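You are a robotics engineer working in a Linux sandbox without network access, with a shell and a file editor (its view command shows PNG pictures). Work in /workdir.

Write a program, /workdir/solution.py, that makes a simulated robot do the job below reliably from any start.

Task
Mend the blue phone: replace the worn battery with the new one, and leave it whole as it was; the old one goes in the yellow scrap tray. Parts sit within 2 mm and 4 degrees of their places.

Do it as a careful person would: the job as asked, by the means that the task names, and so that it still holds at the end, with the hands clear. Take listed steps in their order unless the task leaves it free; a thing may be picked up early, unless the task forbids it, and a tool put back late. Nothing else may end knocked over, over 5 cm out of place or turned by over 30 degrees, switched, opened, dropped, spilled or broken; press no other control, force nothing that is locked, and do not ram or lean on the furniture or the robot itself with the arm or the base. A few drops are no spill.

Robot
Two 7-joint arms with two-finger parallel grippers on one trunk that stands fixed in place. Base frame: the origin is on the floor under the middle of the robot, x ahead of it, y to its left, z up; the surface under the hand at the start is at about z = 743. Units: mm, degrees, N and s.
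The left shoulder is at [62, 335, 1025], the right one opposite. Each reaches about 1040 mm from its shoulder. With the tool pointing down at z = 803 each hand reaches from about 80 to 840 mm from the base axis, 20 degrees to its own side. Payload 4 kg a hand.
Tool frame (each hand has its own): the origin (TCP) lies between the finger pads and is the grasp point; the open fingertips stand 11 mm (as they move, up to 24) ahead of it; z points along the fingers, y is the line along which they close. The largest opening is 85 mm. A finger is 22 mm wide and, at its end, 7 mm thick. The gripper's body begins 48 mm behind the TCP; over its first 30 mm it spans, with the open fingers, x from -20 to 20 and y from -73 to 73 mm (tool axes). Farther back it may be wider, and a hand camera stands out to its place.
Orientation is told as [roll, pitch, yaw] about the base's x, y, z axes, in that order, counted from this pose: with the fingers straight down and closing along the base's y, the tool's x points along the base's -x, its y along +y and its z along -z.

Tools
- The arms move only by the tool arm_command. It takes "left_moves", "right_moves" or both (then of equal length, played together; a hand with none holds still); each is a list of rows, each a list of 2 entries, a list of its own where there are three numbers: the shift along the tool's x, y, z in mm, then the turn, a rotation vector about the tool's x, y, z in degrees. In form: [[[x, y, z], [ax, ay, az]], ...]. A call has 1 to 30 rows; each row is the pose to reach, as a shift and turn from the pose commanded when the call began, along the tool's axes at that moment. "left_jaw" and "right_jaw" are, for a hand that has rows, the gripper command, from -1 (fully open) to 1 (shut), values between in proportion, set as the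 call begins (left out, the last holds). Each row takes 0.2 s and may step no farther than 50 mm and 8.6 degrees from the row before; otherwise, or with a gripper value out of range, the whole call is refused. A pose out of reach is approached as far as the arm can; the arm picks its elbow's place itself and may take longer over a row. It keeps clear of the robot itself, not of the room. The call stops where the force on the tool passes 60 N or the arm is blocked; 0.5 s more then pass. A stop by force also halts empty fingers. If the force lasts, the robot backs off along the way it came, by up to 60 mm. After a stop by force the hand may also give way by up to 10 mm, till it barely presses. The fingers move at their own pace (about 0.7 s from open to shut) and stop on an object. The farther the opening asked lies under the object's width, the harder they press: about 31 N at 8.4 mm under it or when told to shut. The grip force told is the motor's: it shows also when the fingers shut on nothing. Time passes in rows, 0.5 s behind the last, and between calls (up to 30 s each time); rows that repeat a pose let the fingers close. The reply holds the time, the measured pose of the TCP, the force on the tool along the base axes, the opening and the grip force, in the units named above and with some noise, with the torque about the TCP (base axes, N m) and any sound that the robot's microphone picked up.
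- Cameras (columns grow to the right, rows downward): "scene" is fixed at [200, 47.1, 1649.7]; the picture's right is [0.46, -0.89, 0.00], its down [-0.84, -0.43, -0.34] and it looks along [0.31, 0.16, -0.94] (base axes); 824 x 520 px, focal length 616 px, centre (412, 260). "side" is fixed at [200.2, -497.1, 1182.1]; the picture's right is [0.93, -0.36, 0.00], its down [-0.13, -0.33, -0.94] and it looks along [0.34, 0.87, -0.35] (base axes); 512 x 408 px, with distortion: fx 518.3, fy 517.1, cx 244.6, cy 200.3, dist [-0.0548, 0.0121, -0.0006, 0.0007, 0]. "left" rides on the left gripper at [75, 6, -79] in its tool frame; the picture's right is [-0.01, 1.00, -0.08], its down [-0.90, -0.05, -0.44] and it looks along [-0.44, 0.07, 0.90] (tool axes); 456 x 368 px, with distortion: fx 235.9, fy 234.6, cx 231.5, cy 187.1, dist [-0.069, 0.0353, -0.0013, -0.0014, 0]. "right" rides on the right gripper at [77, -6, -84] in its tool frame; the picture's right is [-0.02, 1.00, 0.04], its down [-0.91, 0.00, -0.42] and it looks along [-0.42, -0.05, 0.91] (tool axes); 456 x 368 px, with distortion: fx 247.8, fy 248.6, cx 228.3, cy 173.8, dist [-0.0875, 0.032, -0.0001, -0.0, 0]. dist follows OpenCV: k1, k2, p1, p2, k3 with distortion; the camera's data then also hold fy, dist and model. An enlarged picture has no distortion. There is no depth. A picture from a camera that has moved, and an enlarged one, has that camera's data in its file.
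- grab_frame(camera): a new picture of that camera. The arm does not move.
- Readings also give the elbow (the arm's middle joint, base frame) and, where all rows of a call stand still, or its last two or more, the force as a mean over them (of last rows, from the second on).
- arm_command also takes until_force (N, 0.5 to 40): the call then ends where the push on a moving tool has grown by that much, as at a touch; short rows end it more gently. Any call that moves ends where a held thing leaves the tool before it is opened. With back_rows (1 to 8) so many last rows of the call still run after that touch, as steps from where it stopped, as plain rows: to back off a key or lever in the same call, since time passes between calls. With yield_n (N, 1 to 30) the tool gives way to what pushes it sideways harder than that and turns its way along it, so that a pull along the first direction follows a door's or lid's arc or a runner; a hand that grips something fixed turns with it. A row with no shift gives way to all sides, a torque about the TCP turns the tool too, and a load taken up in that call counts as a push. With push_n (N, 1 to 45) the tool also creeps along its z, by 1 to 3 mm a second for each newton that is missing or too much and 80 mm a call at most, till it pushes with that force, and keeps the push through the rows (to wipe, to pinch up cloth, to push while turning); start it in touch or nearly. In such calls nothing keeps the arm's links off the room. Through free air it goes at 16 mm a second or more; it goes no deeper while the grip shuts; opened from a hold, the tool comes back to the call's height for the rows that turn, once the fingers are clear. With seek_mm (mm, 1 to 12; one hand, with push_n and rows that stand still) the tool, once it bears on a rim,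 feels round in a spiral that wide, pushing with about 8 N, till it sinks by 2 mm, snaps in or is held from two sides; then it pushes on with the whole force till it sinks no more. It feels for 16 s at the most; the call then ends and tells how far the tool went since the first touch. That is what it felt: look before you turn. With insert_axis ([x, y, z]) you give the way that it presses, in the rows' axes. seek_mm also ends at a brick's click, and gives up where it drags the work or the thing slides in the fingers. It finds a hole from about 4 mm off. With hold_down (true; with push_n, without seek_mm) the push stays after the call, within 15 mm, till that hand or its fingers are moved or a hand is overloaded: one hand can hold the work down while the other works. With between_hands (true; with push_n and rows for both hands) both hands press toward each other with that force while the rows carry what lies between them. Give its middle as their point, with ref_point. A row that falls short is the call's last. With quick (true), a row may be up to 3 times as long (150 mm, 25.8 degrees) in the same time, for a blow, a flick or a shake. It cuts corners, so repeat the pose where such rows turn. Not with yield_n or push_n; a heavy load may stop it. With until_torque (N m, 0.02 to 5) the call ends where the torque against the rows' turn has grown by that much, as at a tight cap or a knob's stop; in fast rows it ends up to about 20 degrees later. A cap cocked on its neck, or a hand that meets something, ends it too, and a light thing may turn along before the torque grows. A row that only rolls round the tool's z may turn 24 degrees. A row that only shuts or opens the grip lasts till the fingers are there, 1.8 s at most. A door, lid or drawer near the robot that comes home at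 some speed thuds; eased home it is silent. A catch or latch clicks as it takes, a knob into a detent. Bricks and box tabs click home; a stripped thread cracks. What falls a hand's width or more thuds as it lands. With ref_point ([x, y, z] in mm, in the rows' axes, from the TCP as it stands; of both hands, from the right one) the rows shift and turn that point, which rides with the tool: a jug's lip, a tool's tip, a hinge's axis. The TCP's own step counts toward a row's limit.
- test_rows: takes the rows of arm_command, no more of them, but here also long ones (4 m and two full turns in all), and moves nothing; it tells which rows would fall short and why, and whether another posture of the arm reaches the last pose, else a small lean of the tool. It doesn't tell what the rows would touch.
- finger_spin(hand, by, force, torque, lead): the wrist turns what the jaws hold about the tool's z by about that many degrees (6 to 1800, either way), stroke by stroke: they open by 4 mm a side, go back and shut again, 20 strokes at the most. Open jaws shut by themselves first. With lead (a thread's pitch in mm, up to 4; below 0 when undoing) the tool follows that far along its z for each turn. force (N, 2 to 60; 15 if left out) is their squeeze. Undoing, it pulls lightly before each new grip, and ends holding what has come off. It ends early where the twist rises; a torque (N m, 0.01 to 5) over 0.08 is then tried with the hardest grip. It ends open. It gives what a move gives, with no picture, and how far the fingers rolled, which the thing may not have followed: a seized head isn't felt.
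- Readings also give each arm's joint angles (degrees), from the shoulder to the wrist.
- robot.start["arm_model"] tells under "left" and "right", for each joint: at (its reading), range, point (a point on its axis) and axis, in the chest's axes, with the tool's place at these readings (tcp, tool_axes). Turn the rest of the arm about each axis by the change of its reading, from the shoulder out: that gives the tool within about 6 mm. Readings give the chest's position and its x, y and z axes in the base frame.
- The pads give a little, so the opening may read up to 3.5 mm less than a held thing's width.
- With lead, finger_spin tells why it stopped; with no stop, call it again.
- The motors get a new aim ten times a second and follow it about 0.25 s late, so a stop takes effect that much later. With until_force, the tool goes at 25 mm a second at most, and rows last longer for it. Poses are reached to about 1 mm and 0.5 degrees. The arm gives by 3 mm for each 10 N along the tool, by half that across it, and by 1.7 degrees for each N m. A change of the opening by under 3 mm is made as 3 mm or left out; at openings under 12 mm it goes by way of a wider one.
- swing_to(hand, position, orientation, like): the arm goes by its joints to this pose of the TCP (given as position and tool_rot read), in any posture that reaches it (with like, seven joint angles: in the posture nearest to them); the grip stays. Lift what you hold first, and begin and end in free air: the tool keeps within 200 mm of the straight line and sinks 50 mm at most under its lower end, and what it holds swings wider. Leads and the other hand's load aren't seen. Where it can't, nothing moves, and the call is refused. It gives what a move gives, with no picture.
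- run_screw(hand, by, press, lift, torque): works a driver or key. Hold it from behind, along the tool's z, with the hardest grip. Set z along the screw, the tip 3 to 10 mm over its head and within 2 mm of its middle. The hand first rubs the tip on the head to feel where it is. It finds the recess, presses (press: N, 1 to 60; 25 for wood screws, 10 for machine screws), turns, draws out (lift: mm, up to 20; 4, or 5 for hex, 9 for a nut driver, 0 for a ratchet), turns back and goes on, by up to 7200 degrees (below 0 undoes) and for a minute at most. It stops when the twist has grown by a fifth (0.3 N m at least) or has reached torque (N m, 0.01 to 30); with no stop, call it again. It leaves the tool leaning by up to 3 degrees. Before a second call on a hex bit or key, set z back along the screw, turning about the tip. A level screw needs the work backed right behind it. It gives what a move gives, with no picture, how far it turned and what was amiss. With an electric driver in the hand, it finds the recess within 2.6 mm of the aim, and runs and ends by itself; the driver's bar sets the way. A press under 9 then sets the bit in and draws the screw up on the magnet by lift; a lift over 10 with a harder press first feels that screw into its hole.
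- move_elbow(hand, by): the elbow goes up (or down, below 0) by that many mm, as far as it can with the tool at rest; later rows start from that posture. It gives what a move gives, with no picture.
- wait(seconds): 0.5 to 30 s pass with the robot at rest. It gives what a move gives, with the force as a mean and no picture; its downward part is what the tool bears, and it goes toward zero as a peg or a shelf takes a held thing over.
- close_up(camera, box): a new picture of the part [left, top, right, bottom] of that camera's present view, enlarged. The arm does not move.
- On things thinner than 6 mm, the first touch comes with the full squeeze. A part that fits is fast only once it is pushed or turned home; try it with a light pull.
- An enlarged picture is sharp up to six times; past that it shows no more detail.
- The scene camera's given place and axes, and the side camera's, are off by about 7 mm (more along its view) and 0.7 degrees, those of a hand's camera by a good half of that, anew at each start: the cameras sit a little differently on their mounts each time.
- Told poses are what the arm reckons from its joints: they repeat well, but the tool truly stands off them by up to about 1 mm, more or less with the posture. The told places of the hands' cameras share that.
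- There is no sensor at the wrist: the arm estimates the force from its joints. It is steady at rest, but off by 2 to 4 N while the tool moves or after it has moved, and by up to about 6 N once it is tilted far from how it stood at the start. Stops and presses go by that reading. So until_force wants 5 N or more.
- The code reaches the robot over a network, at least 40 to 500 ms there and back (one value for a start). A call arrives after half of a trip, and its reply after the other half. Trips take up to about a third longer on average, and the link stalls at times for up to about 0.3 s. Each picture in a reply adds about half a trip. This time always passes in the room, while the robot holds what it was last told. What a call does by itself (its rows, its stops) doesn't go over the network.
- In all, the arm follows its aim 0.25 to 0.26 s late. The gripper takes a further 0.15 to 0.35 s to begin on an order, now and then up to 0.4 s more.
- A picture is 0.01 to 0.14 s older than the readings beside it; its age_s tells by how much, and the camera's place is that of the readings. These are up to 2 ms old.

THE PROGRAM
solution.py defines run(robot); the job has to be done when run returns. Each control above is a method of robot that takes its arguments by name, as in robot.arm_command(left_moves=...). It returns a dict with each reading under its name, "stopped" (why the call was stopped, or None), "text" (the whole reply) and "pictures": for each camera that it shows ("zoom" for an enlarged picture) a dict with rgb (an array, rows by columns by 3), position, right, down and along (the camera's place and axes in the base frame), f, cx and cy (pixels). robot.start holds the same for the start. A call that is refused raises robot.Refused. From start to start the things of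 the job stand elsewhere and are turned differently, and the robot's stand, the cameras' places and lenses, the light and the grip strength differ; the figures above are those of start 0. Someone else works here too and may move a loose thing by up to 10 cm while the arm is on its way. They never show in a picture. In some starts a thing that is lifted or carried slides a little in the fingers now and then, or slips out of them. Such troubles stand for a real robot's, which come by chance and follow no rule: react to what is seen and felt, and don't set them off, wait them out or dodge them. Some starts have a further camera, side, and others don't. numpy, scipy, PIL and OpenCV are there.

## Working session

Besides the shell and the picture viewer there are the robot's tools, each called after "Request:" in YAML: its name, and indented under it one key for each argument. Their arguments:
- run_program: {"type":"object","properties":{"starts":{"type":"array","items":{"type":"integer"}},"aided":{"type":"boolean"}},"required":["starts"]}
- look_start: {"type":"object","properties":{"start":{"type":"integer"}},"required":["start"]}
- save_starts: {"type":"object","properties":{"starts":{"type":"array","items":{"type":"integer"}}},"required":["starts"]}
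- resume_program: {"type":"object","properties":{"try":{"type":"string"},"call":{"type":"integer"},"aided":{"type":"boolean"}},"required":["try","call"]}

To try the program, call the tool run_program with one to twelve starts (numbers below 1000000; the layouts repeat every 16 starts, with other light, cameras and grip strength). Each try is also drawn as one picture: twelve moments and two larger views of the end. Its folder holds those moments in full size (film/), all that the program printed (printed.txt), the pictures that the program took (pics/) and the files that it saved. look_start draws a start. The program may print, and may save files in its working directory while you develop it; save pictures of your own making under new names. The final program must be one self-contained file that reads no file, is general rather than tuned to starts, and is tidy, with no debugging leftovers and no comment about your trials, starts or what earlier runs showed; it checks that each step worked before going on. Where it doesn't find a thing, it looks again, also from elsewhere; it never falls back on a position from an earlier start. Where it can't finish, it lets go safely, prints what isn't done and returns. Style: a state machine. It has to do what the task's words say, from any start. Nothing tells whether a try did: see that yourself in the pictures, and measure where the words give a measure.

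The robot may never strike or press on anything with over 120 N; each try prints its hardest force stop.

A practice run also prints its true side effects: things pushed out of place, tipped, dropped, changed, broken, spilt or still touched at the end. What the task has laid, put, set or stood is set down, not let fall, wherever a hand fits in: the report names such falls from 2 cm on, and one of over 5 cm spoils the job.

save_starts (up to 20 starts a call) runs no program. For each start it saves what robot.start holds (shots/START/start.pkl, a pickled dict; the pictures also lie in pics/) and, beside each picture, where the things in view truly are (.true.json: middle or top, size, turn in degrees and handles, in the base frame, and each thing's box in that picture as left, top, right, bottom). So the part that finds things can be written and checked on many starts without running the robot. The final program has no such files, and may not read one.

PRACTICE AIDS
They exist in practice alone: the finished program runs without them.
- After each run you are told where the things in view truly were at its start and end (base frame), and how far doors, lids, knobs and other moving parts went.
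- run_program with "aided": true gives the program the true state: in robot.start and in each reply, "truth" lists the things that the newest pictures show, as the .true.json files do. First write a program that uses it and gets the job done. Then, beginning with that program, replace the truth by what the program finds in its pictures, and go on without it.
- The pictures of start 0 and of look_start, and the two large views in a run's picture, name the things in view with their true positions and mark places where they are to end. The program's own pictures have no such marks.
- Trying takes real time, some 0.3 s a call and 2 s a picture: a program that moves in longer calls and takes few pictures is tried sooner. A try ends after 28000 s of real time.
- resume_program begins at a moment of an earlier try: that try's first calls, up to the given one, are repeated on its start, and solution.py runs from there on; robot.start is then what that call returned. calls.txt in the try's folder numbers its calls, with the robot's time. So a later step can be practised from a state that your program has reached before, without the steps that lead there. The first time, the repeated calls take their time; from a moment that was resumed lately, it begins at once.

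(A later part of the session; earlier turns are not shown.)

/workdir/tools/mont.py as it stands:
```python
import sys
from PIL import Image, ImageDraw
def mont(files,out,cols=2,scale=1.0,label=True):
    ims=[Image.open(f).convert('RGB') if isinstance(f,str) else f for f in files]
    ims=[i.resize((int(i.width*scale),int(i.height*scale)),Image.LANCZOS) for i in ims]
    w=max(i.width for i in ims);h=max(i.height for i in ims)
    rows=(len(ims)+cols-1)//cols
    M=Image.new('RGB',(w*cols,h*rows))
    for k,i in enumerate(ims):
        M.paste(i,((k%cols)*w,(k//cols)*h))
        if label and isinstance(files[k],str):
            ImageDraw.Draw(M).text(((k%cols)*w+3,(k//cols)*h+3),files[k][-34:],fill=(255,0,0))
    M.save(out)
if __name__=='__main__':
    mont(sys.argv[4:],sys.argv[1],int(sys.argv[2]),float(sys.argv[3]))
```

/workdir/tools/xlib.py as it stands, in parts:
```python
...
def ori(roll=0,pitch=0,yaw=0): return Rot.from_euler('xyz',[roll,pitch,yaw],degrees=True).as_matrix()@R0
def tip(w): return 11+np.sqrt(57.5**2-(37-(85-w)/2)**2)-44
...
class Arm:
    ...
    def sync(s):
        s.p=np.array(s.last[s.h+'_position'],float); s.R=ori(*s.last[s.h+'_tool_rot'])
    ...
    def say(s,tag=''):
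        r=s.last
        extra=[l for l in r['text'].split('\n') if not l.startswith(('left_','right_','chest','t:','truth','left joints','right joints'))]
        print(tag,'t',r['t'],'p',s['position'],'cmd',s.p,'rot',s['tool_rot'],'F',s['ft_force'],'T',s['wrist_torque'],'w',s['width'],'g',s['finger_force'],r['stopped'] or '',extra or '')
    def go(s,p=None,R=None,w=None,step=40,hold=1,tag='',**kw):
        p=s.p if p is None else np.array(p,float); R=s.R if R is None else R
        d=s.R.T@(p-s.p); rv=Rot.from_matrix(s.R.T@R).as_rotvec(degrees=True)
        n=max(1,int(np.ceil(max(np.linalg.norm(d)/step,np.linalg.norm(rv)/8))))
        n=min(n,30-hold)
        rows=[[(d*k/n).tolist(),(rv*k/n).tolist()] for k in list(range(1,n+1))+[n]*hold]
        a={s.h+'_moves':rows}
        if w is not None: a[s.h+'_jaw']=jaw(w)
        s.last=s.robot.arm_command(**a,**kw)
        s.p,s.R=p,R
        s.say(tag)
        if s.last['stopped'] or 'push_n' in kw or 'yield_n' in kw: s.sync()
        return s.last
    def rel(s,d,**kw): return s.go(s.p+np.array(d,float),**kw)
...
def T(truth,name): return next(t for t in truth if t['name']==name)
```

Request:
run_program:
  starts: [0]
  aided: true

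```text
start 0: the program ran to its end; ended at 12 s after 10 calls; force stops 0; side effects: bs cover is still touched; picture: runs/004_start0/film.png
truly, at the start (base frame, mm): new battery middle [437.0, 132.0, 758.0], turned 69.0 degrees; phone chassis middle [539.0, 270.0, 772.0], turned -80.0 degrees; blue back cover middle [539.0, 270.0, 775.0], turned -80.0 degrees; scrap top [616.0, 161.0, 747.0], turned -86.0 degrees; blue parts board middle [556.0, 450.0, 746.0], turned -113.0 degrees; small battery board middle [427.0, 98.0, 750.0], turned -116.0 degrees; blue cleaning caddy middle [546.0, -221.0, 765.0], turned -76.0 degrees; white keymat middle [452.0, 712.0, 759.0], turned -56.0 degrees; yellow scrap tray middle [616.0, 161.0, 756.0], turned -86.0 degrees; clear screen lens middle [506.0, 748.0, 757.0], turned -56.0 degrees; silver arrow pad middle [407.0, 771.0, 759.0], turned -56.0 degrees
truly, at the end (base frame, mm): new battery middle [437.0, 132.0, 758.0], turned 69.0 degrees; phone chassis middle [539.0, 271.0, 801.0], turned -80.0 degrees; blue back cover middle [539.0, 271.0, 804.0], turned -80.0 degrees; scrap top [616.0, 161.0, 747.0], turned -86.0 degrees; yellow scrap tray middle [616.0, 161.0, 756.0], turned -86.0 degrees; blue parts board middle [556.0, 450.0, 746.0], turned -113.0 degrees; small battery board middle [427.0, 98.0, 750.0], turned -116.0 degrees; leaflet middle [792.0, 199.0, 866.0], turned -82.0 degrees; blue cleaning caddy middle [546.0, -221.0, 765.0], turned -76.0 degrees
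 t 3.0 p [538.7 269.8 829.9] cmd [539. 270. 830.] rot [ 0.  -0.2 10. ] F [0.1 0.  0.4] T [ 0.08 -0.06 -0.03] w 68.2 g 0.0  
 t 4.5 p [538.8 270.6 794.8] cmd [539.   270.   795.25] rot [ 0.  -0.2 10. ] F [ 0.2 -0.1  0.8] T [ 0.06 -0.06 -0.09] w 68.2 g 0.0  
grip t 6.9 p [538.9 269.2 795.3] cmd [539.   270.   795.25] rot [-0.2 -0.2 10. ] F [ 1.9 -2.4  0.2] T [-0.08  0.2  -0.04] w 59.5 g 31.0  
pull t 8.2 p [538.8 269.5 797.9] cmd [539.   270.   798.25] rot [ 0.  -0.2 10. ] F [ 1.5 -2.3 -1.2] T [ 0.07 -0.01 -0.05] w 59.5 g 31.1  ['heard: pop']
pull t 9.4 p [538.  270.5 800.4] cmd [539.   270.   801.25] rot [ 0.1 -0.2 10. ] F [ 0.1 -0.1 -1.5] T [ 0.04 -0.1  -0.15] w 59.5 g 30.2  
pull t 10.6 p [538.3 269.6 803.7] cmd [539.   270.   804.25] rot [ 0.  -0.2 10. ] F [-0.1  0.5 -1.4] T [-0.03 -0.12 -0.16] w 59.5 g 30.8  
 t 11.8 p [538.5 270.  824.1] cmd [539.   270.   824.25] rot [ 0.1 -0.2  9.9] F [ 1.2  0.1 -2.4] T [ 0.1   0.09 -0.23] w 59.5 g 30.6
```

```bash
cd /workdir; grep -n -o "heard[^']*" runs/003_start0/printed.txt;  python3 tools/mont.py v/a.png 3 1 runs/004_start0/pics/*zoom.png
```

```text
26:heard: pop
```

View /workdir/v/a.png

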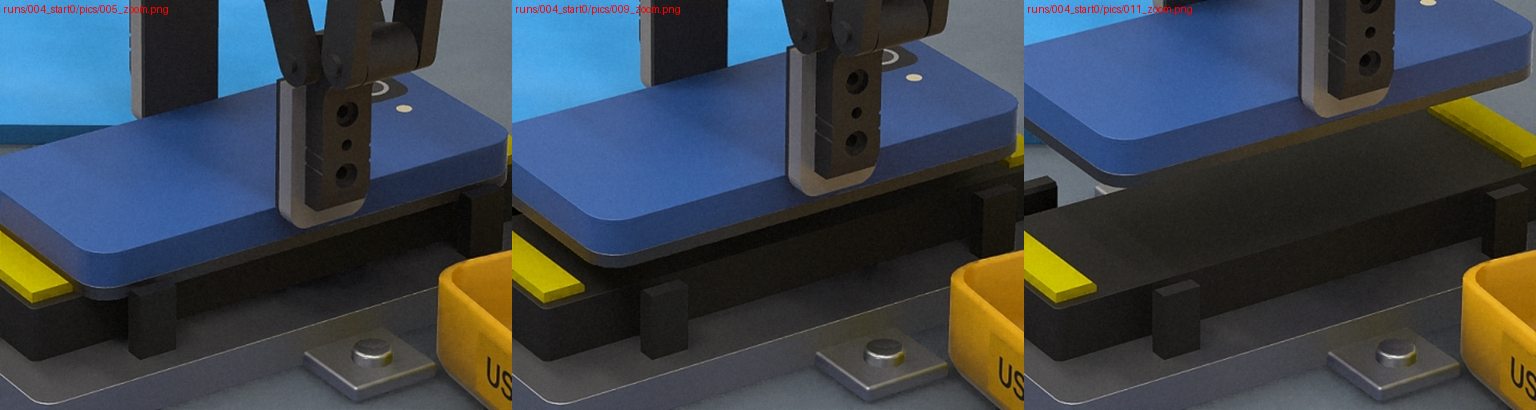

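View /workdir/runs/004_start0/film.png

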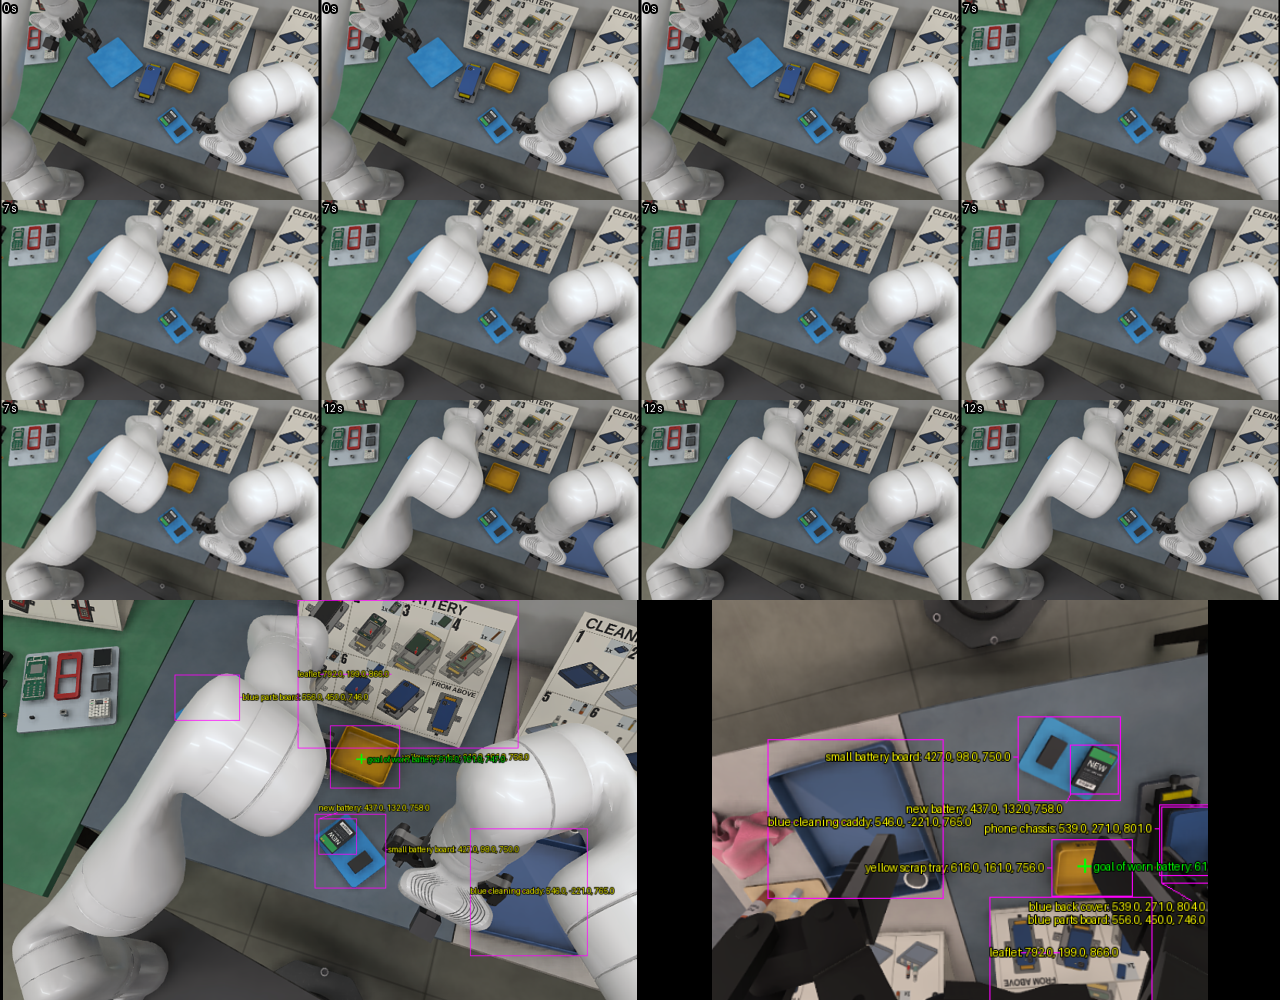

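```bash
cd /workdir; 
cat > x.py <<'EOF'
def run(robot):
    L=Arm(robot,'left')
    c=T(robot.start['truth'],'blue back cover'); P=np.array(c['centre']); yaw=c['yaw']+90
    top=c['foot_top_z'][1]
    R=ori(yaw=yaw)
    L.go([P[0],P[1],830],R,w=c['size'][0]+9,hold=4)
    L.go([P[0],P[1],top-2+tip(c['size'][0])],R,step=10)
    L.go(w=45,hold=5,tag='grip')
    for k in range(10):
        L.rel([0,0,0.7],hold=2,tag='pull')
    L.rel([0,0,10],step=10)
    print([(t['name'],t['centre']) for t in L.last['truth'] if 'cover' in t['name'] or 'chassis' in t['name']])
    L.rel([0,0,-13],step=10)
    for k in range(8):
        L.rel([0,0,-1.2],hold=2,tag='push')
    for k in range(7):
        L.rel([0,0,1.5],hold=2,tag='pull')
    L.rel([0,0,20],step=10)
EOF
cat tools/xlib.py x.py > solution.py
```

```text
(no output)
```

Request:
run_program:
  starts: [1,5]
  aided: true

```text
start 1: the program ran to its end; ended at 41 s after 31 calls; force stops 0; side effects: bs cover is still touched; picture: runs/005_start1/film.png
truly, at the start (base frame, mm): new battery middle [435.0, 90.0, 762.0], turned -83.0 degrees; phone chassis middle [595.0, 164.0, 774.0], turned -88.0 degrees; blue back cover middle [595.0, 164.0, 778.0], turned -88.0 degrees; scrap top [637.0, 5.0, 750.0], turned -98.0 degrees; blue parts board middle [562.0, 360.0, 750.0], turned -89.0 degrees; small battery board middle [426.0, 56.0, 753.0], turned -99.0 degrees; yellow scrap tray middle [637.0, 5.0, 759.0], turned -98.0 degrees; blue cleaning caddy middle [553.0, -323.0, 767.0], turned -88.0 degrees; white keymat middle [501.0, 590.0, 763.0], turned -73.0 degrees; leaflet middle [830.0, 180.0, 884.0], turned -92.0 degrees; clear screen lens middle [565.0, 609.0, 761.0], turned -73.0 degrees
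truly, at the end (base frame, mm): new battery middle [435.0, 90.0, 762.0], turned -83.0 degrees; phone chassis middle [595.0, 164.0, 774.0], turned -88.0 degrees; black inner frame middle [595.0, 164.0, 777.0], turned -88.0 degrees; blue back cover middle [595.0, 163.0, 803.0], turned -88.0 degrees; scrap top [637.0, 5.0, 750.0], turned -98.0 degrees; yellow scrap tray middle [637.0, 5.0, 759.0], turned -98.0 degrees; blue parts board middle [562.0, 360.0, 750.0], turned -89.0 degrees; small battery board middle [426.0, 56.0, 753.0], turned -99.0 degrees; leaflet middle [830.0, 180.0, 884.0], turned -92.0 degrees; blue cleaning caddy middle [553.0, -323.0, 767.0], turned -88.0 degrees; white keymat middle [501.0, 590.0, 763.0], turned -73.0 degrees
 164.  816.7] rot [0.1 0.  2.1] F [ 0.9 -1.  -0.4] T [ 0.15  0.05 -0.09] w 56.8 g 61.4  
[('phone chassis', [595.0, 163.0, 792.0]), ('blue back cover', [595.0, 163.0, 795.0])]
 t 21.2 p [595.  164.  804.2] cmd [595.  164.  803.7] rot [0.1 0.  2. ] F [ 1.1 -0.7  0.2] T [-0.01  0.13  0.01] w 56.8 g 61.2  
push t 22.4 p [594.9 164.1 803. ] cmd [595.  164.  802.5] rot [0.1 0.  2.1] F [ 1.3 -0.7  0.5] T [ 0.01  0.17 -0.01] w 56.8 g 61.5  
push t 23.7 p [595.2 164.1 801.8] cmd [595.  164.  801.3] rot [ 0.1 -0.1  2.1] F [ 1.8 -0.9  0.6] T [ 0.14  0.13 -0.03] w 56.8 g 61.0  
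push t 25.6 p [595.4 163.9 800.8] cmd [595.  164.  800.1] rot [0.1 0.  2.1] F [ 1.3 -0.7  3.5] T [ 0.1   0.15 -0.06] w 56.8 g 61.4  
push t 26.8 p [595.6 163.7 800.7] cmd [595.  164.  798.9] rot [ 0.1 -0.1  2.1] F [ 1.2 -0.7  5.2] T [ 0.09  0.14 -0.07] w 56.8 g 61.9  
push t 28.0 p [595.9 163.7 800.7] cmd [595.  164.  797.7] rot [ 0.1 -0.1  2.1] F [ 0.7 -0.2  7.1] T [ 0.09  0.16 -0.04] w 56.8 g 62.1  
push t 29.2 p [595.9 163.8 800.9] cmd [595.  164.  796.5] rot [ 0.  -0.1  2. ] F [ 0.6 -0.9  8.4] T [ 0.08  0.16 -0.07] w 56.8 g 61.7  
push t 30.4 p [595.8 163.7 800.8] cmd [595.  164.  795.3] rot [ 0.1 -0.3  2.1] F [ 0.4 -0.3 11.4] T [ 0.12  0.13 -0.06] w 56.8 g 61.5  
push t 31.5 p [595.6 164.1 799.9] cmd [595.  164.  794.1] rot [ 0.1 -0.1  2.1] F [-2.2  0.1 11.8] T [ 0.16  0.18 -0.03] w 56.8 g 61.1  ['heard: snap']
pull t 32.7 p [595.6 164.1 799.9] cmd [595.  164.  795.6] rot [ 0.1 -0.1  2.1] F [-1.6 -0.1 10. ] T [ 0.14  0.16 -0.03] w 56.8 g 61.5  
pull t 34.1 p [595.6 164.1 799.9] cmd [595.  164.  797.1] rot [ 0.1 -0.1  2.1] F [-0.7 -0.5  6.9] T [ 0.13  0.1  -0.02] w 56.8 g 61.2  
pull t 35.3 p [595.6 164.1 799.9] cmd [595.  164.  798.6] rot [ 0.1 -0.1  2.1] F [ 0. -1.  5.] T [ 0.15  0.11 -0.02] w 56.8 g 61.3  
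pull t 36.5 p [595.6 164.1 799.9] cmd [595.  164.  800.1] rot [ 0.1 -0.1  2.1] F [ 1.  -1.   1.3] T [ 0.09  0.06 -0.02] w 56.8 g 62.1  
pull t 37.6 p [595.6 164.1 799.9] cmd [595.  164.  801.6] rot [ 0.1 -0.1  2.1] F [ 1.3 -1.5 -1.7] T [ 0.1   0.05 -0.01] w 56.8 g 61.6  
pull t 38.8 p [595.6 164.1 799.9] cmd [595.  164.  803.1] rot [ 0.1 -0.1  2.1] F [ 1.5 -2.  -7.5] T [ 0.12  0.   -0.02] w 56.8 g 61.1  
pull t 40.0 p [595.6 164.1 799.9] cmd [595.  164.  804.6] rot [ 0.1 -0.1  2.1] F [  1.4  -1.8 -10.7] T [ 0.08  0.02 -0.02] w 56.8 g 61.2  
 t 41.1 p [595.4 163.6 824.6] cmd [595.  164.  824.6] rot [ 0.1 -0.1  2.1] F [-0.3 -0.8 -0.2] T [ 0.15 -0.01 -0.06] w 56.8 g 61.1  ['heard: pop']

start 5: the program ran to its end; ended at 40 s after 31 calls; force stops 0; side effects: bs cover is still touched; picture: runs/005_start5/film.png
truly, at the start (base frame, mm): new battery middle [617.0, 18.0, 749.0], turned -94.0 degrees; phone chassis middle [558.0, 120.0, 762.0], turned -91.0 degrees; blue back cover middle [558.0, 120.0, 766.0], turned -91.0 degrees; scrap top [463.0, -33.0, 737.0], turned -82.0 degrees; blue parts board middle [488.0, 311.0, 736.0], turned -112.0 degrees; yellow scrap tray middle [463.0, -33.0, 745.0], turned -82.0 degrees; small display middle [541.0, 546.0, 748.0], turned -121.0 degrees; small battery board middle [612.0, -12.0, 740.0], turned -103.0 degrees; blue cleaning caddy middle [516.0, -371.0, 752.0], turned -78.0 degrees; clear screen lens middle [487.0, 579.0, 748.0], turned -121.0 degrees; white keymat middle [432.0, 612.0, 749.0], turned -121.0 degrees; red front cover middle [551.0, 631.0, 744.0], turned -121.0 degrees; leaflet middle [815.0, 104.0, 860.0], turned -96.0 degrees; wide parts board middle [526.0, 644.0, 739.0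], turned -121.0 degrees; silver arrow pad middle [469.0, 680.0, 749.0], turned -121.0 degrees; green main board middle [589.0, 694.0, 747.0], turned -121.0 degrees
truly, at the end (base frame, mm): new battery middle [617.0, 18.0, 749.0], turned -94.0 degrees; phone chassis middle [558.0, 121.0, 787.0], turned -91.0 degrees; blue back cover middle [558.0, 121.0, 791.0], turned -91.0 degrees; scrap top [463.0, -33.0, 737.0], turned -82.0 degrees; small battery board middle [612.0, -12.0, 740.0], turned -103.0 degrees; yellow scrap tray middle [463.0, -33.0, 745.0], turned -82.0 degrees; blue parts board middle [488.0, 311.0, 736.0], turned -112.0 degrees; leaflet middle [815.0, 104.0, 860.0], turned -96.0 degrees; blue cleaning caddy middle [516.0, -371.0, 752.0], turned -78.0 degrees; small display middle [541.0, 546.0, 748.0], turned -121.0 degrees
04  0.12 -0.09] w 60.0 g 43.5  
[('phone chassis', [558.0, 121.0, 779.0]), ('blue back cover', [558.0, 121.0, 782.0])]
 t 21.2 p [557.6 120.6 791.3] cmd [558.   120.   791.02] rot [ 0.1  0.1 -1.1] F [ 0.3 -0.9  0.3] T [ 0.12 -0.01  0.08] w 60.0 g 43.6  
push t 22.4 p [557.4 120.  789.8] cmd [558.   120.   789.82] rot [ 0.1  0.1 -1.1] F [ 1.7 -2.2 -1. ] T [ 0.25  0.17 -0.08] w 60.0 g 43.5  
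push t 23.6 p [557.6 120.  788.7] cmd [558.   120.   788.62] rot [ 0.1  0.1 -1.1] F [ 0.7 -2.1  0.6] T [ 0.26 -0.02 -0.07] w 60.0 g 44.3  
push t 24.8 p [557.7 119.9 788.6] cmd [558.   120.   787.42] rot [ 0.1  0.  -1.1] F [ 0.5 -2.1  3.3] T [ 0.28 -0.04 -0.07] w 60.0 g 44.0  
push t 26.0 p [557.7 119.9 788.5] cmd [558.   120.   786.22] rot [ 0.1  0.  -1.1] F [-0.1 -1.6  5.5] T [ 0.27 -0.03 -0.07] w 60.0 g 43.9  
push t 27.1 p [557.7 119.8 788.4] cmd [558.   120.   785.02] rot [ 0.1  0.  -1.1] F [-0.9 -1.3  7.6] T [ 0.27 -0.04 -0.06] w 60.0 g 44.2  
push t 28.3 p [557.7 119.8 788.4] cmd [558.   120.   783.82] rot [ 0.1 -0.1 -1. ] F [-1.5 -1.3  9. ] T [ 0.28 -0.03 -0.06] w 60.0 g 43.7  
push t 29.6 p [557.2 119.7 787.6] cmd [558.   120.   782.62] rot [ 0.1  0.  -1. ] F [-0.5  0.   8.2] T [ 0.17  0.22 -0.04] w 60.0 g 44.0  ['heard: snap']
push t 30.8 p [557.2 119.7 787.5] cmd [558.   120.   781.42] rot [ 0.1  0.  -1. ] F [-2.5  0.3 11.7] T [ 0.17  0.25 -0.03] w 60.0 g 43.5  
pull t 32.0 p [557.2 119.7 787.6] cmd [558.   120.   782.92] rot [ 0.   0.1 -1. ] F [-1.5 -0.4  8.3] T [ 0.16  0.18 -0.03] w 60.0 g 43.5  
pull t 33.1 p [557.2 119.7 787.6] cmd [558.   120.   784.42] rot [ 0.1  0.  -1. ] F [ 0.5 -0.3  6. ] T [ 0.15  0.2  -0.05] w 60.0 g 43.9  
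pull t 34.3 p [557.2 119.7 787.6] cmd [558.   120.   785.92] rot [ 0.   0.1 -1. ] F [ 0.3 -1.3  3. ] T [ 0.15  0.16 -0.03] w 60.0 g 43.7  
pull t 35.5 p [557.2 119.7 787.6] cmd [558.   120.   787.42] rot [ 0.  0. -1.] F [ 2.  -1.1 -0.1] T [ 0.14  0.15 -0.04] w 60.0 g 43.9  
pull t 36.7 p [557.2 119.7 787.6] cmd [558.   120.   788.92] rot [ 0.  0. -1.] F [ 2.6 -1.7 -5.4] T [ 0.13  0.14 -0.04] w 60.0 g 43.7  
pull t 37.9 p [557.2 119.7 787.6] cmd [558.   120.   790.42] rot [ 0.   0.1 -1. ] F [ 0.1 -2.5 -8.5] T [ 0.11  0.13 -0.03] w 60.0 g 43.3  
pull t 39.1 p [557.2 119.7 787.7] cmd [558.   120.   791.92] rot [ 0.   0.1 -1. ] F [  0.8  -3.2 -13.3] T [ 0.12  0.09 -0.03] w 60.0 g 43.7  
 t 40.3 p [557.7 120.2 812.7] cmd [558.   120.   811.92] rot [ 0.1  0.  -1.1] F [ 0.1 -1.1  0. ] T [ 0.21 -0.12 -0.07] w 60.0 g 44.5  ['heard: pop']
```

```bash
cd /workdir; for s in 1 5; do sed -n 3,13p runs/005_start$s/printed.txt | sed 's/rot \[[^]]*\]//; s/T \[[^]]*\]//'; done
```

```text
grip t 6.6 p [595.6 164.2 799.7] cmd [595.  164.  799.7]  F [-0.1 -0.3  1.4]  w 56.8 g 62.2  
pull t 7.7 p [595.7 164.2 799.7] cmd [595.  164.  800.4]  F [ 0.1 -0.3  0.7]  w 56.8 g 62.6  
pull t 8.9 p [595.7 164.2 799.7] cmd [595.  164.  801.1]  F [ 0.6 -0.5 -2.2]  w 56.8 g 62.4  
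pull t 10.1 p [595.8 164.2 799.7] cmd [595.  164.  801.8]  F [ 0.5 -0.9 -5. ]  w 56.8 g 61.9  
pull t 11.2 p [595.6 164.  802.7] cmd [595.  164.  802.5]  F [-0.7  0.   0.3]  w 56.8 g 61.9  ['heard: pop']
pull t 12.4 p [595.5 164.1 802.5] cmd [595.  164.  803.2]  F [-0.8 -0.1  0.3]  w 56.8 g 62.2  
pull t 13.6 p [595.6 164.3 803.7] cmd [595.  164.  803.9]  F [-0.4 -0.3  0.7]  w 56.8 g 62.3  
pull t 14.8 p [595.7 164.1 804.4] cmd [595.  164.  804.6]  F [-0.3 -0.4  0.8]  w 56.8 g 61.8  
pull t 15.9 p [595.6 164.3 805.2] cmd [595.  164.  805.3]  F [ 0.2 -0.9  0.7]  w 56.8 g 61.7  
pull t 17.1 p [595.5 164.3 805.7] cmd [595. 164. 806.]  F [-0.3 -0.9  0.6]  w 56.8 g 61.9  
pull t 19.1 p [595.8 164.1 806.9] cmd [595.  164.  806.7]  F [ 0.1 -0.7  0.7]  w 56.8 g 61.7  
grip t 7.0 p [557.3 119.8 787.7] cmd [558.   120.   787.02]  F [1.1 1.  2.7]  w 60.0 g 44.0  
pull t 8.2 p [557.3 119.8 787.7] cmd [558.   120.   787.72]  F [-1.4 -0.1  1.8]  w 60.0 g 43.8  
pull t 9.4 p [557.3 119.8 787.7] cmd [558.   120.   788.42]  F [-1.1 -0.7 -0.3]  w 60.0 g 44.0  
pull t 10.6 p [557.3 119.8 787.7] cmd [558.   120.   789.12]  F [ 1.1 -0.3 -4.2]  w 60.0 g 43.9  
pull t 11.8 p [557.3 119.8 787.7] cmd [558.   120.   789.82]  F [ 1.   0.2 -4.7]  w 60.0 g 43.7  
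pull t 13.0 p [557.3 119.8 787.7] cmd [558.   120.   790.52]  F [-1.  -0.8 -7.1]  w 60.0 g 43.8  
pull t 14.2 p [558.6 120.2 791.6] cmd [558.   120.   791.22]  F [ 0.8 -2.  -0.2]  w 60.0 g 43.6  ['heard: pop']
pull t 15.4 p [558.2 120.1 791.8] cmd [558.   120.   791.92]  F [ 0.2 -0.6 -0.1]  w 60.0 g 43.5  
pull t 16.6 p [558.1 120.  792.5] cmd [558.   120.   792.62]  F [ 0.6 -0.6  0. ]  w 60.0 g 43.9  
pull t 17.8 p [558.2 119.9 792.8] cmd [558.   120.   793.32]  F [ 0.6 -1.2  0.1]  w 60.0 g 43.8  
pull t 19.0 p [558.1 120.3 793.9] cmd [558.   120.   794.02]  F [ 1.2 -1.  -1.3]  w 60.0 g 43.5  
```

```bash
cd /workdir; python3 - <<'EOF'
import re
s=open('tools/xlib.py').read()
s=s.replace("        s.say(tag)\n","        if tag: s.say(tag)\n")
s+='''
def heard(r): return ' '.join(l for l in r['text'].split('\\n') if l.startswith('heard'))
def parts(r,*names): return [(t['name'],t['centre'],t['yaw'],t['tilt']) for t in r['truth'] if any(n in t['name'] for n in names) and 'red' not in t['name'] and 'board' not in t['name']]
'''
open('tools/xlib.py','w').write(s)
EOF
cat > x.py <<'EOF'
def run(robot):
    L=Arm(robot,'left')
    c=T(robot.start['truth'],'blue back cover'); P=np.array(c['centre']); yaw=c['yaw']+90
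    top=c['foot_top_z'][1]
    R=ori(yaw=yaw)
    L.go([P[0],P[1],830],R,w=c['size'][0]+9,hold=4)
    L.go([P[0],P[1],top-3+tip(c['size'][0])],R,step=10)
    L.go(w=45,hold=5); L.sync(); p0=L.p.copy(); z0=T(robot.start['truth'],'phone chassis')['centre'][2]
    for cyc in range(4):
        F=[]
        for k in range(40):
            r=L.go(p0+[0,0,0.5*k],R,hold=2)
            if heard(r): break
            F.append(float(L['ft_force'][2]))
        h=heard(r)
        r=L.go(p0+[0,0,5],R)
        dz=T(r['truth'],'phone chassis')['centre'][2]-z0
        print('pull',0.5*k,F[-3:],h,'CHASSIS' if dz>2 else 'COVER')
        F=[]
        for k in range(40):
            r=L.go(p0+[0,0,-0.7*k],R,hold=2)
            if heard(r): break
            F.append((float(L['ft_force'][2]),round(float(L['position'][2]-p0[2]),1)))
        print('push',0.7*k,F[-2:],heard(r),L['position']-p0)
EOF
cat tools/xlib.py x.py > solution.py
```

```text
(no output)
```

Request:
run_program:
  starts: [0,1,5,9,10]
  aided: true

```text
start 0: the program ran to its end; ended at 129 s after 108 calls; force stops 0; side effects: bs cover is still touched; picture: runs/006_start0/film.png
truly, at the start (base frame, mm): new battery middle [437.0, 132.0, 758.0], turned 69.0 degrees; phone chassis middle [539.0, 270.0, 772.0], turned -80.0 degrees; blue back cover middle [539.0, 270.0, 775.0], turned -80.0 degrees; scrap top [616.0, 161.0, 747.0], turned -86.0 degrees; blue parts board middle [556.0, 450.0, 746.0], turned -113.0 degrees; small battery board middle [427.0, 98.0, 750.0], turned -116.0 degrees; blue cleaning caddy middle [546.0, -221.0, 765.0], turned -76.0 degrees; white keymat middle [452.0, 712.0, 759.0], turned -56.0 degrees; yellow scrap tray middle [616.0, 161.0, 756.0], turned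 -86.0 degrees; clear screen lens middle [506.0, 748.0, 757.0], turned -56.0 degrees; silver arrow pad middle [407.0, 771.0, 759.0], turned -56.0 degrees
truly, at the end (base frame, mm): new battery middle [437.0, 132.0, 758.0], turned 69.0 degrees; phone chassis middle [539.0, 270.0, 772.0], turned -80.0 degrees; blue back cover middle [539.0, 270.0, 775.0], turned -80.0 degrees; scrap top [616.0, 161.0, 747.0], turned -86.0 degrees; yellow scrap tray middle [616.0, 161.0, 756.0], turned -86.0 degrees; blue parts board middle [556.0, 450.0, 746.0], turned -113.0 degrees; small battery board middle [427.0, 98.0, 750.0], turned -116.0 degrees; leaflet middle [792.0, 199.0, 866.0], turned -82.0 degrees; blue cleaning caddy middle [546.0, -221.0, 765.0], turned -76.0 degrees
pull 4.0 [-1.8, -3.7, -3.8] heard: pop CHASSIS
push 4.199999999999999 [(7.6, 0.7), (7.8, 0.7)] heard: snap [ 0.  -0.3 -0.1]
pull 5.0 [-6.9, -8.9, -8.9] heard: pop COVER
push 18.2 [(33.8, 0.4), (35.7, 0.4)] heard: snap [ 0.5  0.  -0.3]
pull 6.5 [-10.4, -12.5, -12.3] heard: pop CHASSIS
push 5.6 [(9.9, 0.5), (9.9, 0.5)] heard: snap [ 0.5 -0.4 -0.6]
pull 7.5 [-11.7, -13.8, -13.8] heard: pop CHASSIS
push 4.8999999999999995 [(9.4, 0.4), (11.4, 0.3)] heard: snap [ 0.6 -0.1 -0.4]

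start 1: the program ran to its end; ended at 136 s after 112 calls; force stops 0; side effects: bs cover is still touched; picture: runs/006_start1/film.png
truly, at the start (base frame, mm): new battery middle [435.0, 90.0, 762.0], turned -83.0 degrees; phone chassis middle [595.0, 164.0, 774.0], turned -88.0 degrees; blue back cover middle [595.0, 164.0, 778.0], turned -88.0 degrees; scrap top [637.0, 5.0, 750.0], turned -98.0 degrees; blue parts board middle [562.0, 360.0, 750.0], turned -89.0 degrees; small battery board middle [426.0, 56.0, 753.0], turned -99.0 degrees; yellow scrap tray middle [637.0, 5.0, 759.0], turned -98.0 degrees; blue cleaning caddy middle [553.0, -323.0, 767.0], turned -88.0 degrees; white keymat middle [501.0, 590.0, 763.0], turned -73.0 degrees; leaflet middle [830.0, 180.0, 884.0], turned -92.0 degrees; clear screen lens middle [565.0, 609.0, 761.0], turned -73.0 degrees
truly, at the end (base frame, mm): new battery middle [435.0, 90.0, 762.0], turned -83.0 degrees; phone chassis middle [595.0, 164.0, 774.0], turned -88.0 degrees; blue back cover middle [595.0, 164.0, 778.0], turned -88.0 degrees; scrap top [637.0, 5.0, 750.0], turned -98.0 degrees; yellow scrap tray middle [637.0, 5.0, 759.0], turned -98.0 degrees; blue parts board middle [562.0, 360.0, 750.0], turned -89.0 degrees; small battery board middle [426.0, 56.0, 753.0], turned -99.0 degrees; leaflet middle [830.0, 180.0, 884.0], turned -92.0 degrees; blue cleaning caddy middle [553.0, -323.0, 767.0], turned -88.0 degrees; white keymat middle [501.0, 590.0, 763.0], turned -73.0 degrees; clear screen lens middle [565.0, 609.0, 761.0], turned -73.0 degrees
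pull 2.0 [1.2, -1.3, -2.0] heard: pop CHASSIS
push 7.0 [(14.6, 1.0), (14.6, 1.0)] heard: snap [-0.1 -0.2 -0.2]
pull 8.0 [-14.3, -16.1, -16.2] heard: pop COVER
push 7.699999999999999 [(12.9, 0.7), (14.1, 0.6)] heard: snap [-0.1 -0.1 -0.2]
pull 9.0 [-16.6, -18.4, -18.2] heard: pop CHASSIS
push 7.0 [(14.0, 0.9), (15.7, 0.8)] heard: snap [ 0.1 -0.2  0. ]
pull 9.0 [-14.0, -15.5, -15.5] heard: pop CHASSIS
push 7.0 [(12.7, 1.1), (15.2, 1.0)] heard: snap [-0.1 -0.1 -0.1]

start 5: the program ran to its end; ended at 105 s after 83 calls; force stops 0; side effects: bs cover is still touched; picture: runs/006_start5/film.png
truly, at the start (base frame, mm): new battery middle [617.0, 18.0, 749.0], turned -94.0 degrees; phone chassis middle [558.0, 120.0, 762.0], turned -91.0 degrees; blue back cover middle [558.0, 120.0, 766.0], turned -91.0 degrees; scrap top [463.0, -33.0, 737.0], turned -82.0 degrees; blue parts board middle [488.0, 311.0, 736.0], turned -112.0 degrees; yellow scrap tray middle [463.0, -33.0, 745.0], turned -82.0 degrees; small display middle [541.0, 546.0, 748.0], turned -121.0 degrees; small battery board middle [612.0, -12.0, 740.0], turned -103.0 degrees; blue cleaning caddy middle [516.0, -371.0, 752.0], turned -78.0 degrees; clear screen lens middle [487.0, 579.0, 748.0], turned -121.0 degrees; white keymat middle [432.0, 612.0, 749.0], turned -121.0 degrees; red front cover middle [551.0, 631.0, 744.0], turned -121.0 degrees; leaflet middle [815.0, 104.0, 860.0], turned -96.0 degrees; wide parts board middle [526.0, 644.0, 739.0], turned -121.0 degrees; silver arrow pad middle [469.0, 680.0, 749.0], turned -121.0 degrees; green main board middle [589.0, 694.0, 747.0], turned -121.0 degrees
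truly, at the end (base frame, mm): new battery middle [617.0, 18.0, 749.0], turned -94.0 degrees; phone chassis middle [558.0, 120.0, 762.0], turned -91.0 degrees; blue back cover middle [558.0, 120.0, 766.0], turned -91.0 degrees; scrap top [463.0, -33.0, 737.0], turned -82.0 degrees; small battery board middle [612.0, -12.0, 740.0], turned -103.0 degrees; yellow scrap tray middle [463.0, -33.0, 745.0], turned -82.0 degrees; blue parts board middle [488.0, 311.0, 736.0], turned -112.0 degrees; leaflet middle [815.0, 104.0, 860.0], turned -96.0 degrees; blue cleaning caddy middle [516.0, -371.0, 752.0], turned -78.0 degrees; small display middle [541.0, 546.0, 748.0], turned -121.0 degrees
pull 2.0 [2.9, 0.0, -0.6] heard: pop CHASSIS
push 3.5 [(4.6, 1.1), (4.5, 1.1)] heard: snap [0.3 0.1 0. ]
pull 7.5 [-15.8, -17.6, -17.6] heard: pop CHASSIS
push 3.5 [(6.6, 1.2), (6.7, 1.2)] heard: snap [ 0.5 -0.1  0.1]
pull 7.5 [-16.3, -18.1, -18.1] heard: pop CHASSIS
push 0.0 [] heard: snap [ 0.6 -0.3  0.2]
pull 10.0 [-19.1, -19.0, -19.0] heard: pop CHASSIS
push 2.8 [(4.5, 1.1), (6.4, 1.0)] heard: snap [0.5 0.  0.3]

start 9: the program ran to its end; ended at 394 s after 278 calls; force stops 0; side effects: bs cover is still touched; picture: runs/006_start9/film.png
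truly, at the start (base frame, mm): new battery middle [606.0, 5.0, 748.0], turned 129.0 degrees; phone chassis middle [694.0, 198.0, 761.0], turned -80.0 degrees; blue back cover middle [694.0, 198.0, 764.0], turned -80.0 degrees; scrap top [768.0, 38.0, 736.0], turned -65.0 degrees; blue parts board middle [603.0, 376.0, 735.0], turned -119.0 degrees; small battery board middle [622.0, -19.0, 739.0], turned -51.0 degrees; small display middle [592.0, 669.0, 747.0], turned -101.0 degrees; clear screen lens middle [529.0, 681.0, 746.0], turned -101.0 degrees; white keymat middle [466.0, 694.0, 748.0], turned -101.0 degrees
truly, at the end (base frame, mm): new battery middle [606.0, 5.0, 748.0], turned 129.0 degrees; phone chassis middle [694.0, 198.0, 761.0], turned -80.0 degrees; blue back cover middle [694.0, 198.0, 764.0], turned -80.0 degrees; scrap top [768.0, 38.0, 736.0], turned -65.0 degrees; yellow scrap tray middle [768.0, 38.0, 745.0], turned -65.0 degrees; blue parts board middle [603.0, 376.0, 735.0], turned -119.0 degrees; small battery board middle [622.0, -19.0, 739.0], turned -51.0 degrees; leaflet middle [932.0, 273.0, 868.0], turned -87.0 degrees
pull 5.0 [-7.0, -7.4, -7.4] heard: pop COVER
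push 13.299999999999999 [(21.4, 1.0), (21.5, 1.0)] heard: snap [0.2 0.1 0.3]
pull 19.5 [0.8, 0.7, 0.7]  COVER
push 27.299999999999997 [(43.5, 3.1), (43.5, 3.1)]  [2.1 0.2 3.1]
pull 19.5 [1.2, 1.2, 1.4]  COVER
push 27.299999999999997 [(43.7, 3.7), (45.2, 3.6)]  [ 0.9 -0.7  3.6]
pull 19.5 [1.0, 1.2, 1.3]  COVER
push 27.299999999999997 [(44.3, 3.6), (45.6, 3.6)]  [ 0.3 -0.6  3.6]

start 10: the program ran to its end; ended at 56 s after 41 calls; force stops 0; side effects: bs cover is still touched; picture: runs/006_start10/film.png
truly, at the start (base frame, mm): new battery middle [519.0, 7.0, 749.0], turned 69.0 degrees; phone chassis middle [689.0, 27.0, 763.0], turned -95.0 degrees; blue back cover middle [689.0, 27.0, 767.0], turned -95.0 degrees; scrap top [709.0, -118.0, 737.0], turned -84.0 degrees; small battery board middle [517.0, -26.0, 740.0], turned -90.0 degrees; blue parts board middle [672.0, 253.0, 737.0], turned -96.0 degrees; yellow scrap tray middle [709.0, -118.0, 746.0], turned -84.0 degrees; small display middle [658.0, 450.0, 748.0], turned -149.0 degrees; clear screen lens middle [625.0, 505.0, 748.0], turned -149.0 degrees
truly, at the end (base frame, mm): new battery middle [519.0, 7.0, 749.0], turned 69.0 degrees; phone chassis middle [689.0, 27.0, 763.0], turned -95.0 degrees; blue back cover middle [689.0, 27.0, 767.0], turned -95.0 degrees; scrap top [709.0, -118.0, 737.0], turned -84.0 degrees; yellow scrap tray middle [709.0, -118.0, 746.0], turned -84.0 degrees; small battery board middle [517.0, -26.0, 740.0], turned -90.0 degrees; blue parts board middle [672.0, 253.0, 737.0], turned -96.0 degrees; leaflet middle [935.0, 57.0, 873.0], turned -92.0 degrees; small display middle [658.0, 450.0, 748.0], turned -149.0 degrees
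pull 1.0 [2.3, 2.2] heard: pop COVER
push 0.0 [] heard: snap [0.1 0.1 0. ]
pull 4.0 [-5.0, -7.4, -7.8] heard: pop COVER
push 0.0 [] heard: snap [-0.1  0.3 -0.1]
pull 4.0 [-5.4, -7.9, -8.3] heard: pop COVER
push 0.0 [] heard: snap [-0.1  0.3 -0.1]
pull 4.0 [-5.2, -7.6, -8.0] heard: pop COVER
push 0.0 [] heard: snap [-0.3  0.2 -0.1]
```

```bash
cd /workdir; 
cat > x.py <<'EOF'
def run(robot):
    L=Arm(robot,'left')
    c=T(robot.start['truth'],'blue back cover'); P=np.array(c['centre']); yaw=c['yaw']+90
    top=c['foot_top_z'][1]
    R=ori(yaw=yaw)
    L.go([P[0],P[1],830],R,w=c['size'][0]+9,hold=4)
    L.go([P[0],P[1],top-5+tip(c['size'][0])],R,step=10)
    L.go(w=45,hold=5,tag='grip'); L.sync(); p0=L.p.copy(); R=L.R.copy(); z0=T(robot.start['truth'],'phone chassis')['centre'][2]
    Z=Rot.from_euler('z',yaw,degrees=True).as_matrix()
    piv=np.array([p0[0],p0[1],top-8])
    tests=[('pull',[0,0,1],[0,0,0]),('pull',[0,0,1],[0,0,0]),('pitch',[0,0,0],[0,.5,0]),('roll',[0,0,0],[.5,0,0]),('yaw',[0,0,0],[0,0,.5]),('x',[.5,0,0],[0,0,0]),('y',[0,.5,0],[0,0,0]),('-pitch',[0,0,0],[0,-.5,0])]
    for name,d,rv in tests:
        F=[]
        for k in range(13):
            Q=Rot.from_rotvec(Z@np.array(rv,float)*k,degrees=True).as_matrix()
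            r=L.go(piv+Q@(p0-piv)+Z@np.array(d)*k,Q@R,hold=2)
            if heard(r): break
            F.append((Z.T@L['ft_force'],Z.T@L['wrist_torque']))
        h=heard(r)
        r=L.go(p0+[0,0,2],R); h+='|'+heard(r)
        r=L.go(p0+[0,0,5],R); h+='|'+heard(r)
        dz=T(r['truth'],'phone chassis')['centre'][2]-z0
        print(name,k,*F[-1],h,'CHASSIS' if dz>2 else 'COVER',T(r['truth'],'blue back cover')['centre'][2]-P[2])
        F=[]
        if 'pop' not in h: continue
        for k in range(16):
            r=L.go(p0+[0,0,-1.5*k],R,hold=2)
            if heard(r): break
            F.append((float(L['ft_force'][2]),round(float(L['position'][2]-p0[2]),1)))
        print('    push',1.5*k,F[-1:],heard(r),L['position']-p0)
EOF
cat tools/xlib.py x.py > solution.py
```

```text
(no output)
```

Request:
run_program:
  starts: [0,5]
  aided: true

```text
start 0: the program ran to its end; ended at 154 s after 131 calls; force stops 0; side effects: bs cover is still touched; picture: runs/007_start0/film.png
truly, at the start (base frame, mm): new battery middle [437.0, 132.0, 758.0], turned 69.0 degrees; phone chassis middle [539.0, 270.0, 772.0], turned -80.0 degrees; blue back cover middle [539.0, 270.0, 775.0], turned -80.0 degrees; scrap top [616.0, 161.0, 747.0], turned -86.0 degrees; blue parts board middle [556.0, 450.0, 746.0], turned -113.0 degrees; small battery board middle [427.0, 98.0, 750.0], turned -116.0 degrees; blue cleaning caddy middle [546.0, -221.0, 765.0], turned -76.0 degrees; white keymat middle [452.0, 712.0, 759.0], turned -56.0 degrees; yellow scrap tray middle [616.0, 161.0, 756.0], turned -86.0 degrees; clear screen lens middle [506.0, 748.0, 757.0], turned -56.0 degrees; silver arrow pad middle [407.0, 771.0, 759.0], turned -56.0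 degrees
truly, at the end (base frame, mm): new battery middle [437.0, 132.0, 758.0], turned 69.0 degrees; phone chassis middle [539.0, 270.0, 772.0], turned -80.0 degrees; black inner frame middle [539.0, 270.0, 775.0], turned -80.0 degrees; blue back cover middle [537.0, 270.0, 788.0], turned -80.0 degrees; scrap top [616.0, 161.0, 747.0], turned -86.0 degrees; yellow scrap tray middle [616.0, 161.0, 756.0], turned -86.0 degrees; blue parts board middle [556.0, 450.0, 746.0], turned -113.0 degrees; small battery board middle [427.0, 98.0, 750.0], turned -116.0 degrees; leaflet middle [792.0, 199.0, 866.0], turned -82.0 degrees; blue cleaning caddy middle [546.0, -221.0, 765.0], turned -76.0 degrees
grip t 6.9 p [539.  269.3 794.9] cmd [539.   270.   794.25] rot [-0.2 -0.2 10. ] F [ 1.1 -2.8  0.9] T [-0.06  0.22 -0.06] w 59.5 g 31.0  
pull 3 [ 2.01 -2.99 -1.9 ] [-0.04  0.21 -0.06] heard: pop|| CHASSIS 4.0
    push 4.5 [(10.1, 0.8)] heard: snap [ 0.  -0.1 -0.2]
pull 9 [  5.1   -4.45 -13.4 ] [-0.04 -0.27 -0.03] heard: pop|| COVER 5.0
    push 22.5 [(32.3, -7.1)]  [ 1.7  0.  -7.1]
pitch 12 [ 2.44 -2.87  0.  ] [-0.03 -0.08 -0.12] || COVER 13.0
roll 12 [ 4.22 -0.85  2.  ] [-0.02 -0.23 -0.08] || COVER 13.0
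yaw 12 [ 1.36  0.78 -0.5 ] [-0.1   0.15 -0.02] || COVER 13.0
x 12 [-0.11  0.53  0.1 ] [-0.01  0.02 -0.05] || COVER 13.0
y 12 [ 2.82 -7.61 -1.2 ] [-0.1   0.1   0.01] || COVER 13.0
-pitch 12 [ 1.82 -1.74  1.1 ] [-0.21  0.11 -0.04] || COVER 13.0

start 5: the program ran to its end; ended at 158 s after 131 calls; force stops 0; side effects: bs cover is still touched; picture: runs/007_start5/film.png
truly, at the start (base frame, mm): new battery middle [617.0, 18.0, 749.0], turned -94.0 degrees; phone chassis middle [558.0, 120.0, 762.0], turned -91.0 degrees; blue back cover middle [558.0, 120.0, 766.0], turned -91.0 degrees; scrap top [463.0, -33.0, 737.0], turned -82.0 degrees; blue parts board middle [488.0, 311.0, 736.0], turned -112.0 degrees; yellow scrap tray middle [463.0, -33.0, 745.0], turned -82.0 degrees; small display middle [541.0, 546.0, 748.0], turned -121.0 degrees; small battery board middle [612.0, -12.0, 740.0], turned -103.0 degrees; blue cleaning caddy middle [516.0, -371.0, 752.0], turned -78.0 degrees; clear screen lens middle [487.0, 579.0, 748.0], turned -121.0 degrees; white keymat middle [432.0, 612.0, 749.0], turned -121.0 degrees; red front cover middle [551.0, 631.0, 744.0], turned -121.0 degrees; leaflet middle [815.0, 104.0, 860.0], turned -96.0 degrees; wide parts board middle [526.0, 644.0, 739.0], turned -121.0 degrees; silver arrow pad middle [469.0, 680.0, 749.0], turned -121.0 degrees; green main board middle [589.0, 694.0, 747.0], turned -121.0 degrees
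truly, at the end (base frame, mm): new battery middle [617.0, 18.0, 749.0], turned -94.0 degrees; phone chassis middle [558.0, 120.0, 762.0], turned -91.0 degrees; black inner frame middle [558.0, 120.0, 765.0], turned -91.0 degrees; blue back cover middle [558.0, 121.0, 773.0], turned -91.0 degrees; scrap top [463.0, -33.0, 737.0], turned -82.0 degrees; small battery board middle [612.0, -12.0, 740.0], turned -103.0 degrees; yellow scrap tray middle [463.0, -33.0, 745.0], turned -82.0 degrees; blue parts board middle [488.0, 311.0, 736.0], turned -112.0 degrees; leaflet middle [815.0, 104.0, 860.0], turned -96.0 degrees; blue cleaning caddy middle [516.0, -371.0, 752.0], turned -78.0 degrees; small display middle [541.0, 546.0, 748.0], turned -121.0 degrees
grip t 7.0 p [557.2 119.8 784.6] cmd [558.   120.   784.02] rot [-0.1  0.1 -1.1] F [ 0.7 -2.9  4.4] T [ 0.    0.03 -0.05] w 59.6 g 43.4  
pull 5 [ 1.37 -3.88 -2.3 ] [-0.02 -0.05 -0.04] heard: pop|| CHASSIS 4.0
    push 0.0 [] heard: snap [ 0.1 -0.2 -0.2]
pull 10 [  3.68  -4.64 -17.4 ] [ 0.04  0.05 -0.02] heard: pop|| CHASSIS 5.0
    push 4.5 [(8.1, 0.8)] heard: snap [-0.2 -0.1 -0.2]
pitch 12 [-3.28 -1.36  1.2 ] [ 0.27 -0.73  0.  ] ||heard: pop CHASSIS 5.0
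    push 6.0 [(10.7, 0.5)] heard: snap [ 0.1 -0.2 -0.4]
roll 12 [-1.31  6.08 -2.8 ] [-1.71  0.36  0.43] |heard: pop, pop| COVER 7.0
    push 9.0 [(14.3, -0.1)] heard: snap [ 0.6 -0.1 -0.2]
yaw 12 [ 1.44 -2.08  1.9 ] [ 0.75 -0.01 -2.54] || COVER 7.0
x 12 [-9.39 -0.56  5.6 ] [0.36 0.04 0.11] || COVER 7.0
y 12 [-0.85 -8.32  1.7 ] [ 0.06 -0.08  0.14] || COVER 7.0
-pitch 12 [ 1.32 -0.98  8.6 ] [ 0.53  0.88 -0.02] || COVER 7.0
```

```bash
cd /workdir; 
cat > x.py <<'EOF'
def run(robot):
    L=Arm(robot,'left')
    c=T(robot.start['truth'],'blue back cover'); P=np.array(c['centre']); yaw=c['yaw']+90
    top=c['foot_top_z'][1]
    R=ori(yaw=yaw)
    L.go([P[0],P[1],830],R,w=c['size'][0]+9,hold=4)
    L.go([P[0],P[1],top-6+tip(c['size'][0])],R,step=10)
    L.go(w=45,hold=5,tag='grip'); L.sync(); p0=L.p.copy(); R=L.R.copy(); z0=T(robot.start['truth'],'phone chassis')['centre'][2]
    r=L.go(p0+[0,0,48],step=50,tag='tug')
    print(parts(r,'chassis','cover','frame'))
EOF
cat tools/xlib.py x.py > solution.py
```

```text
(no output)
```

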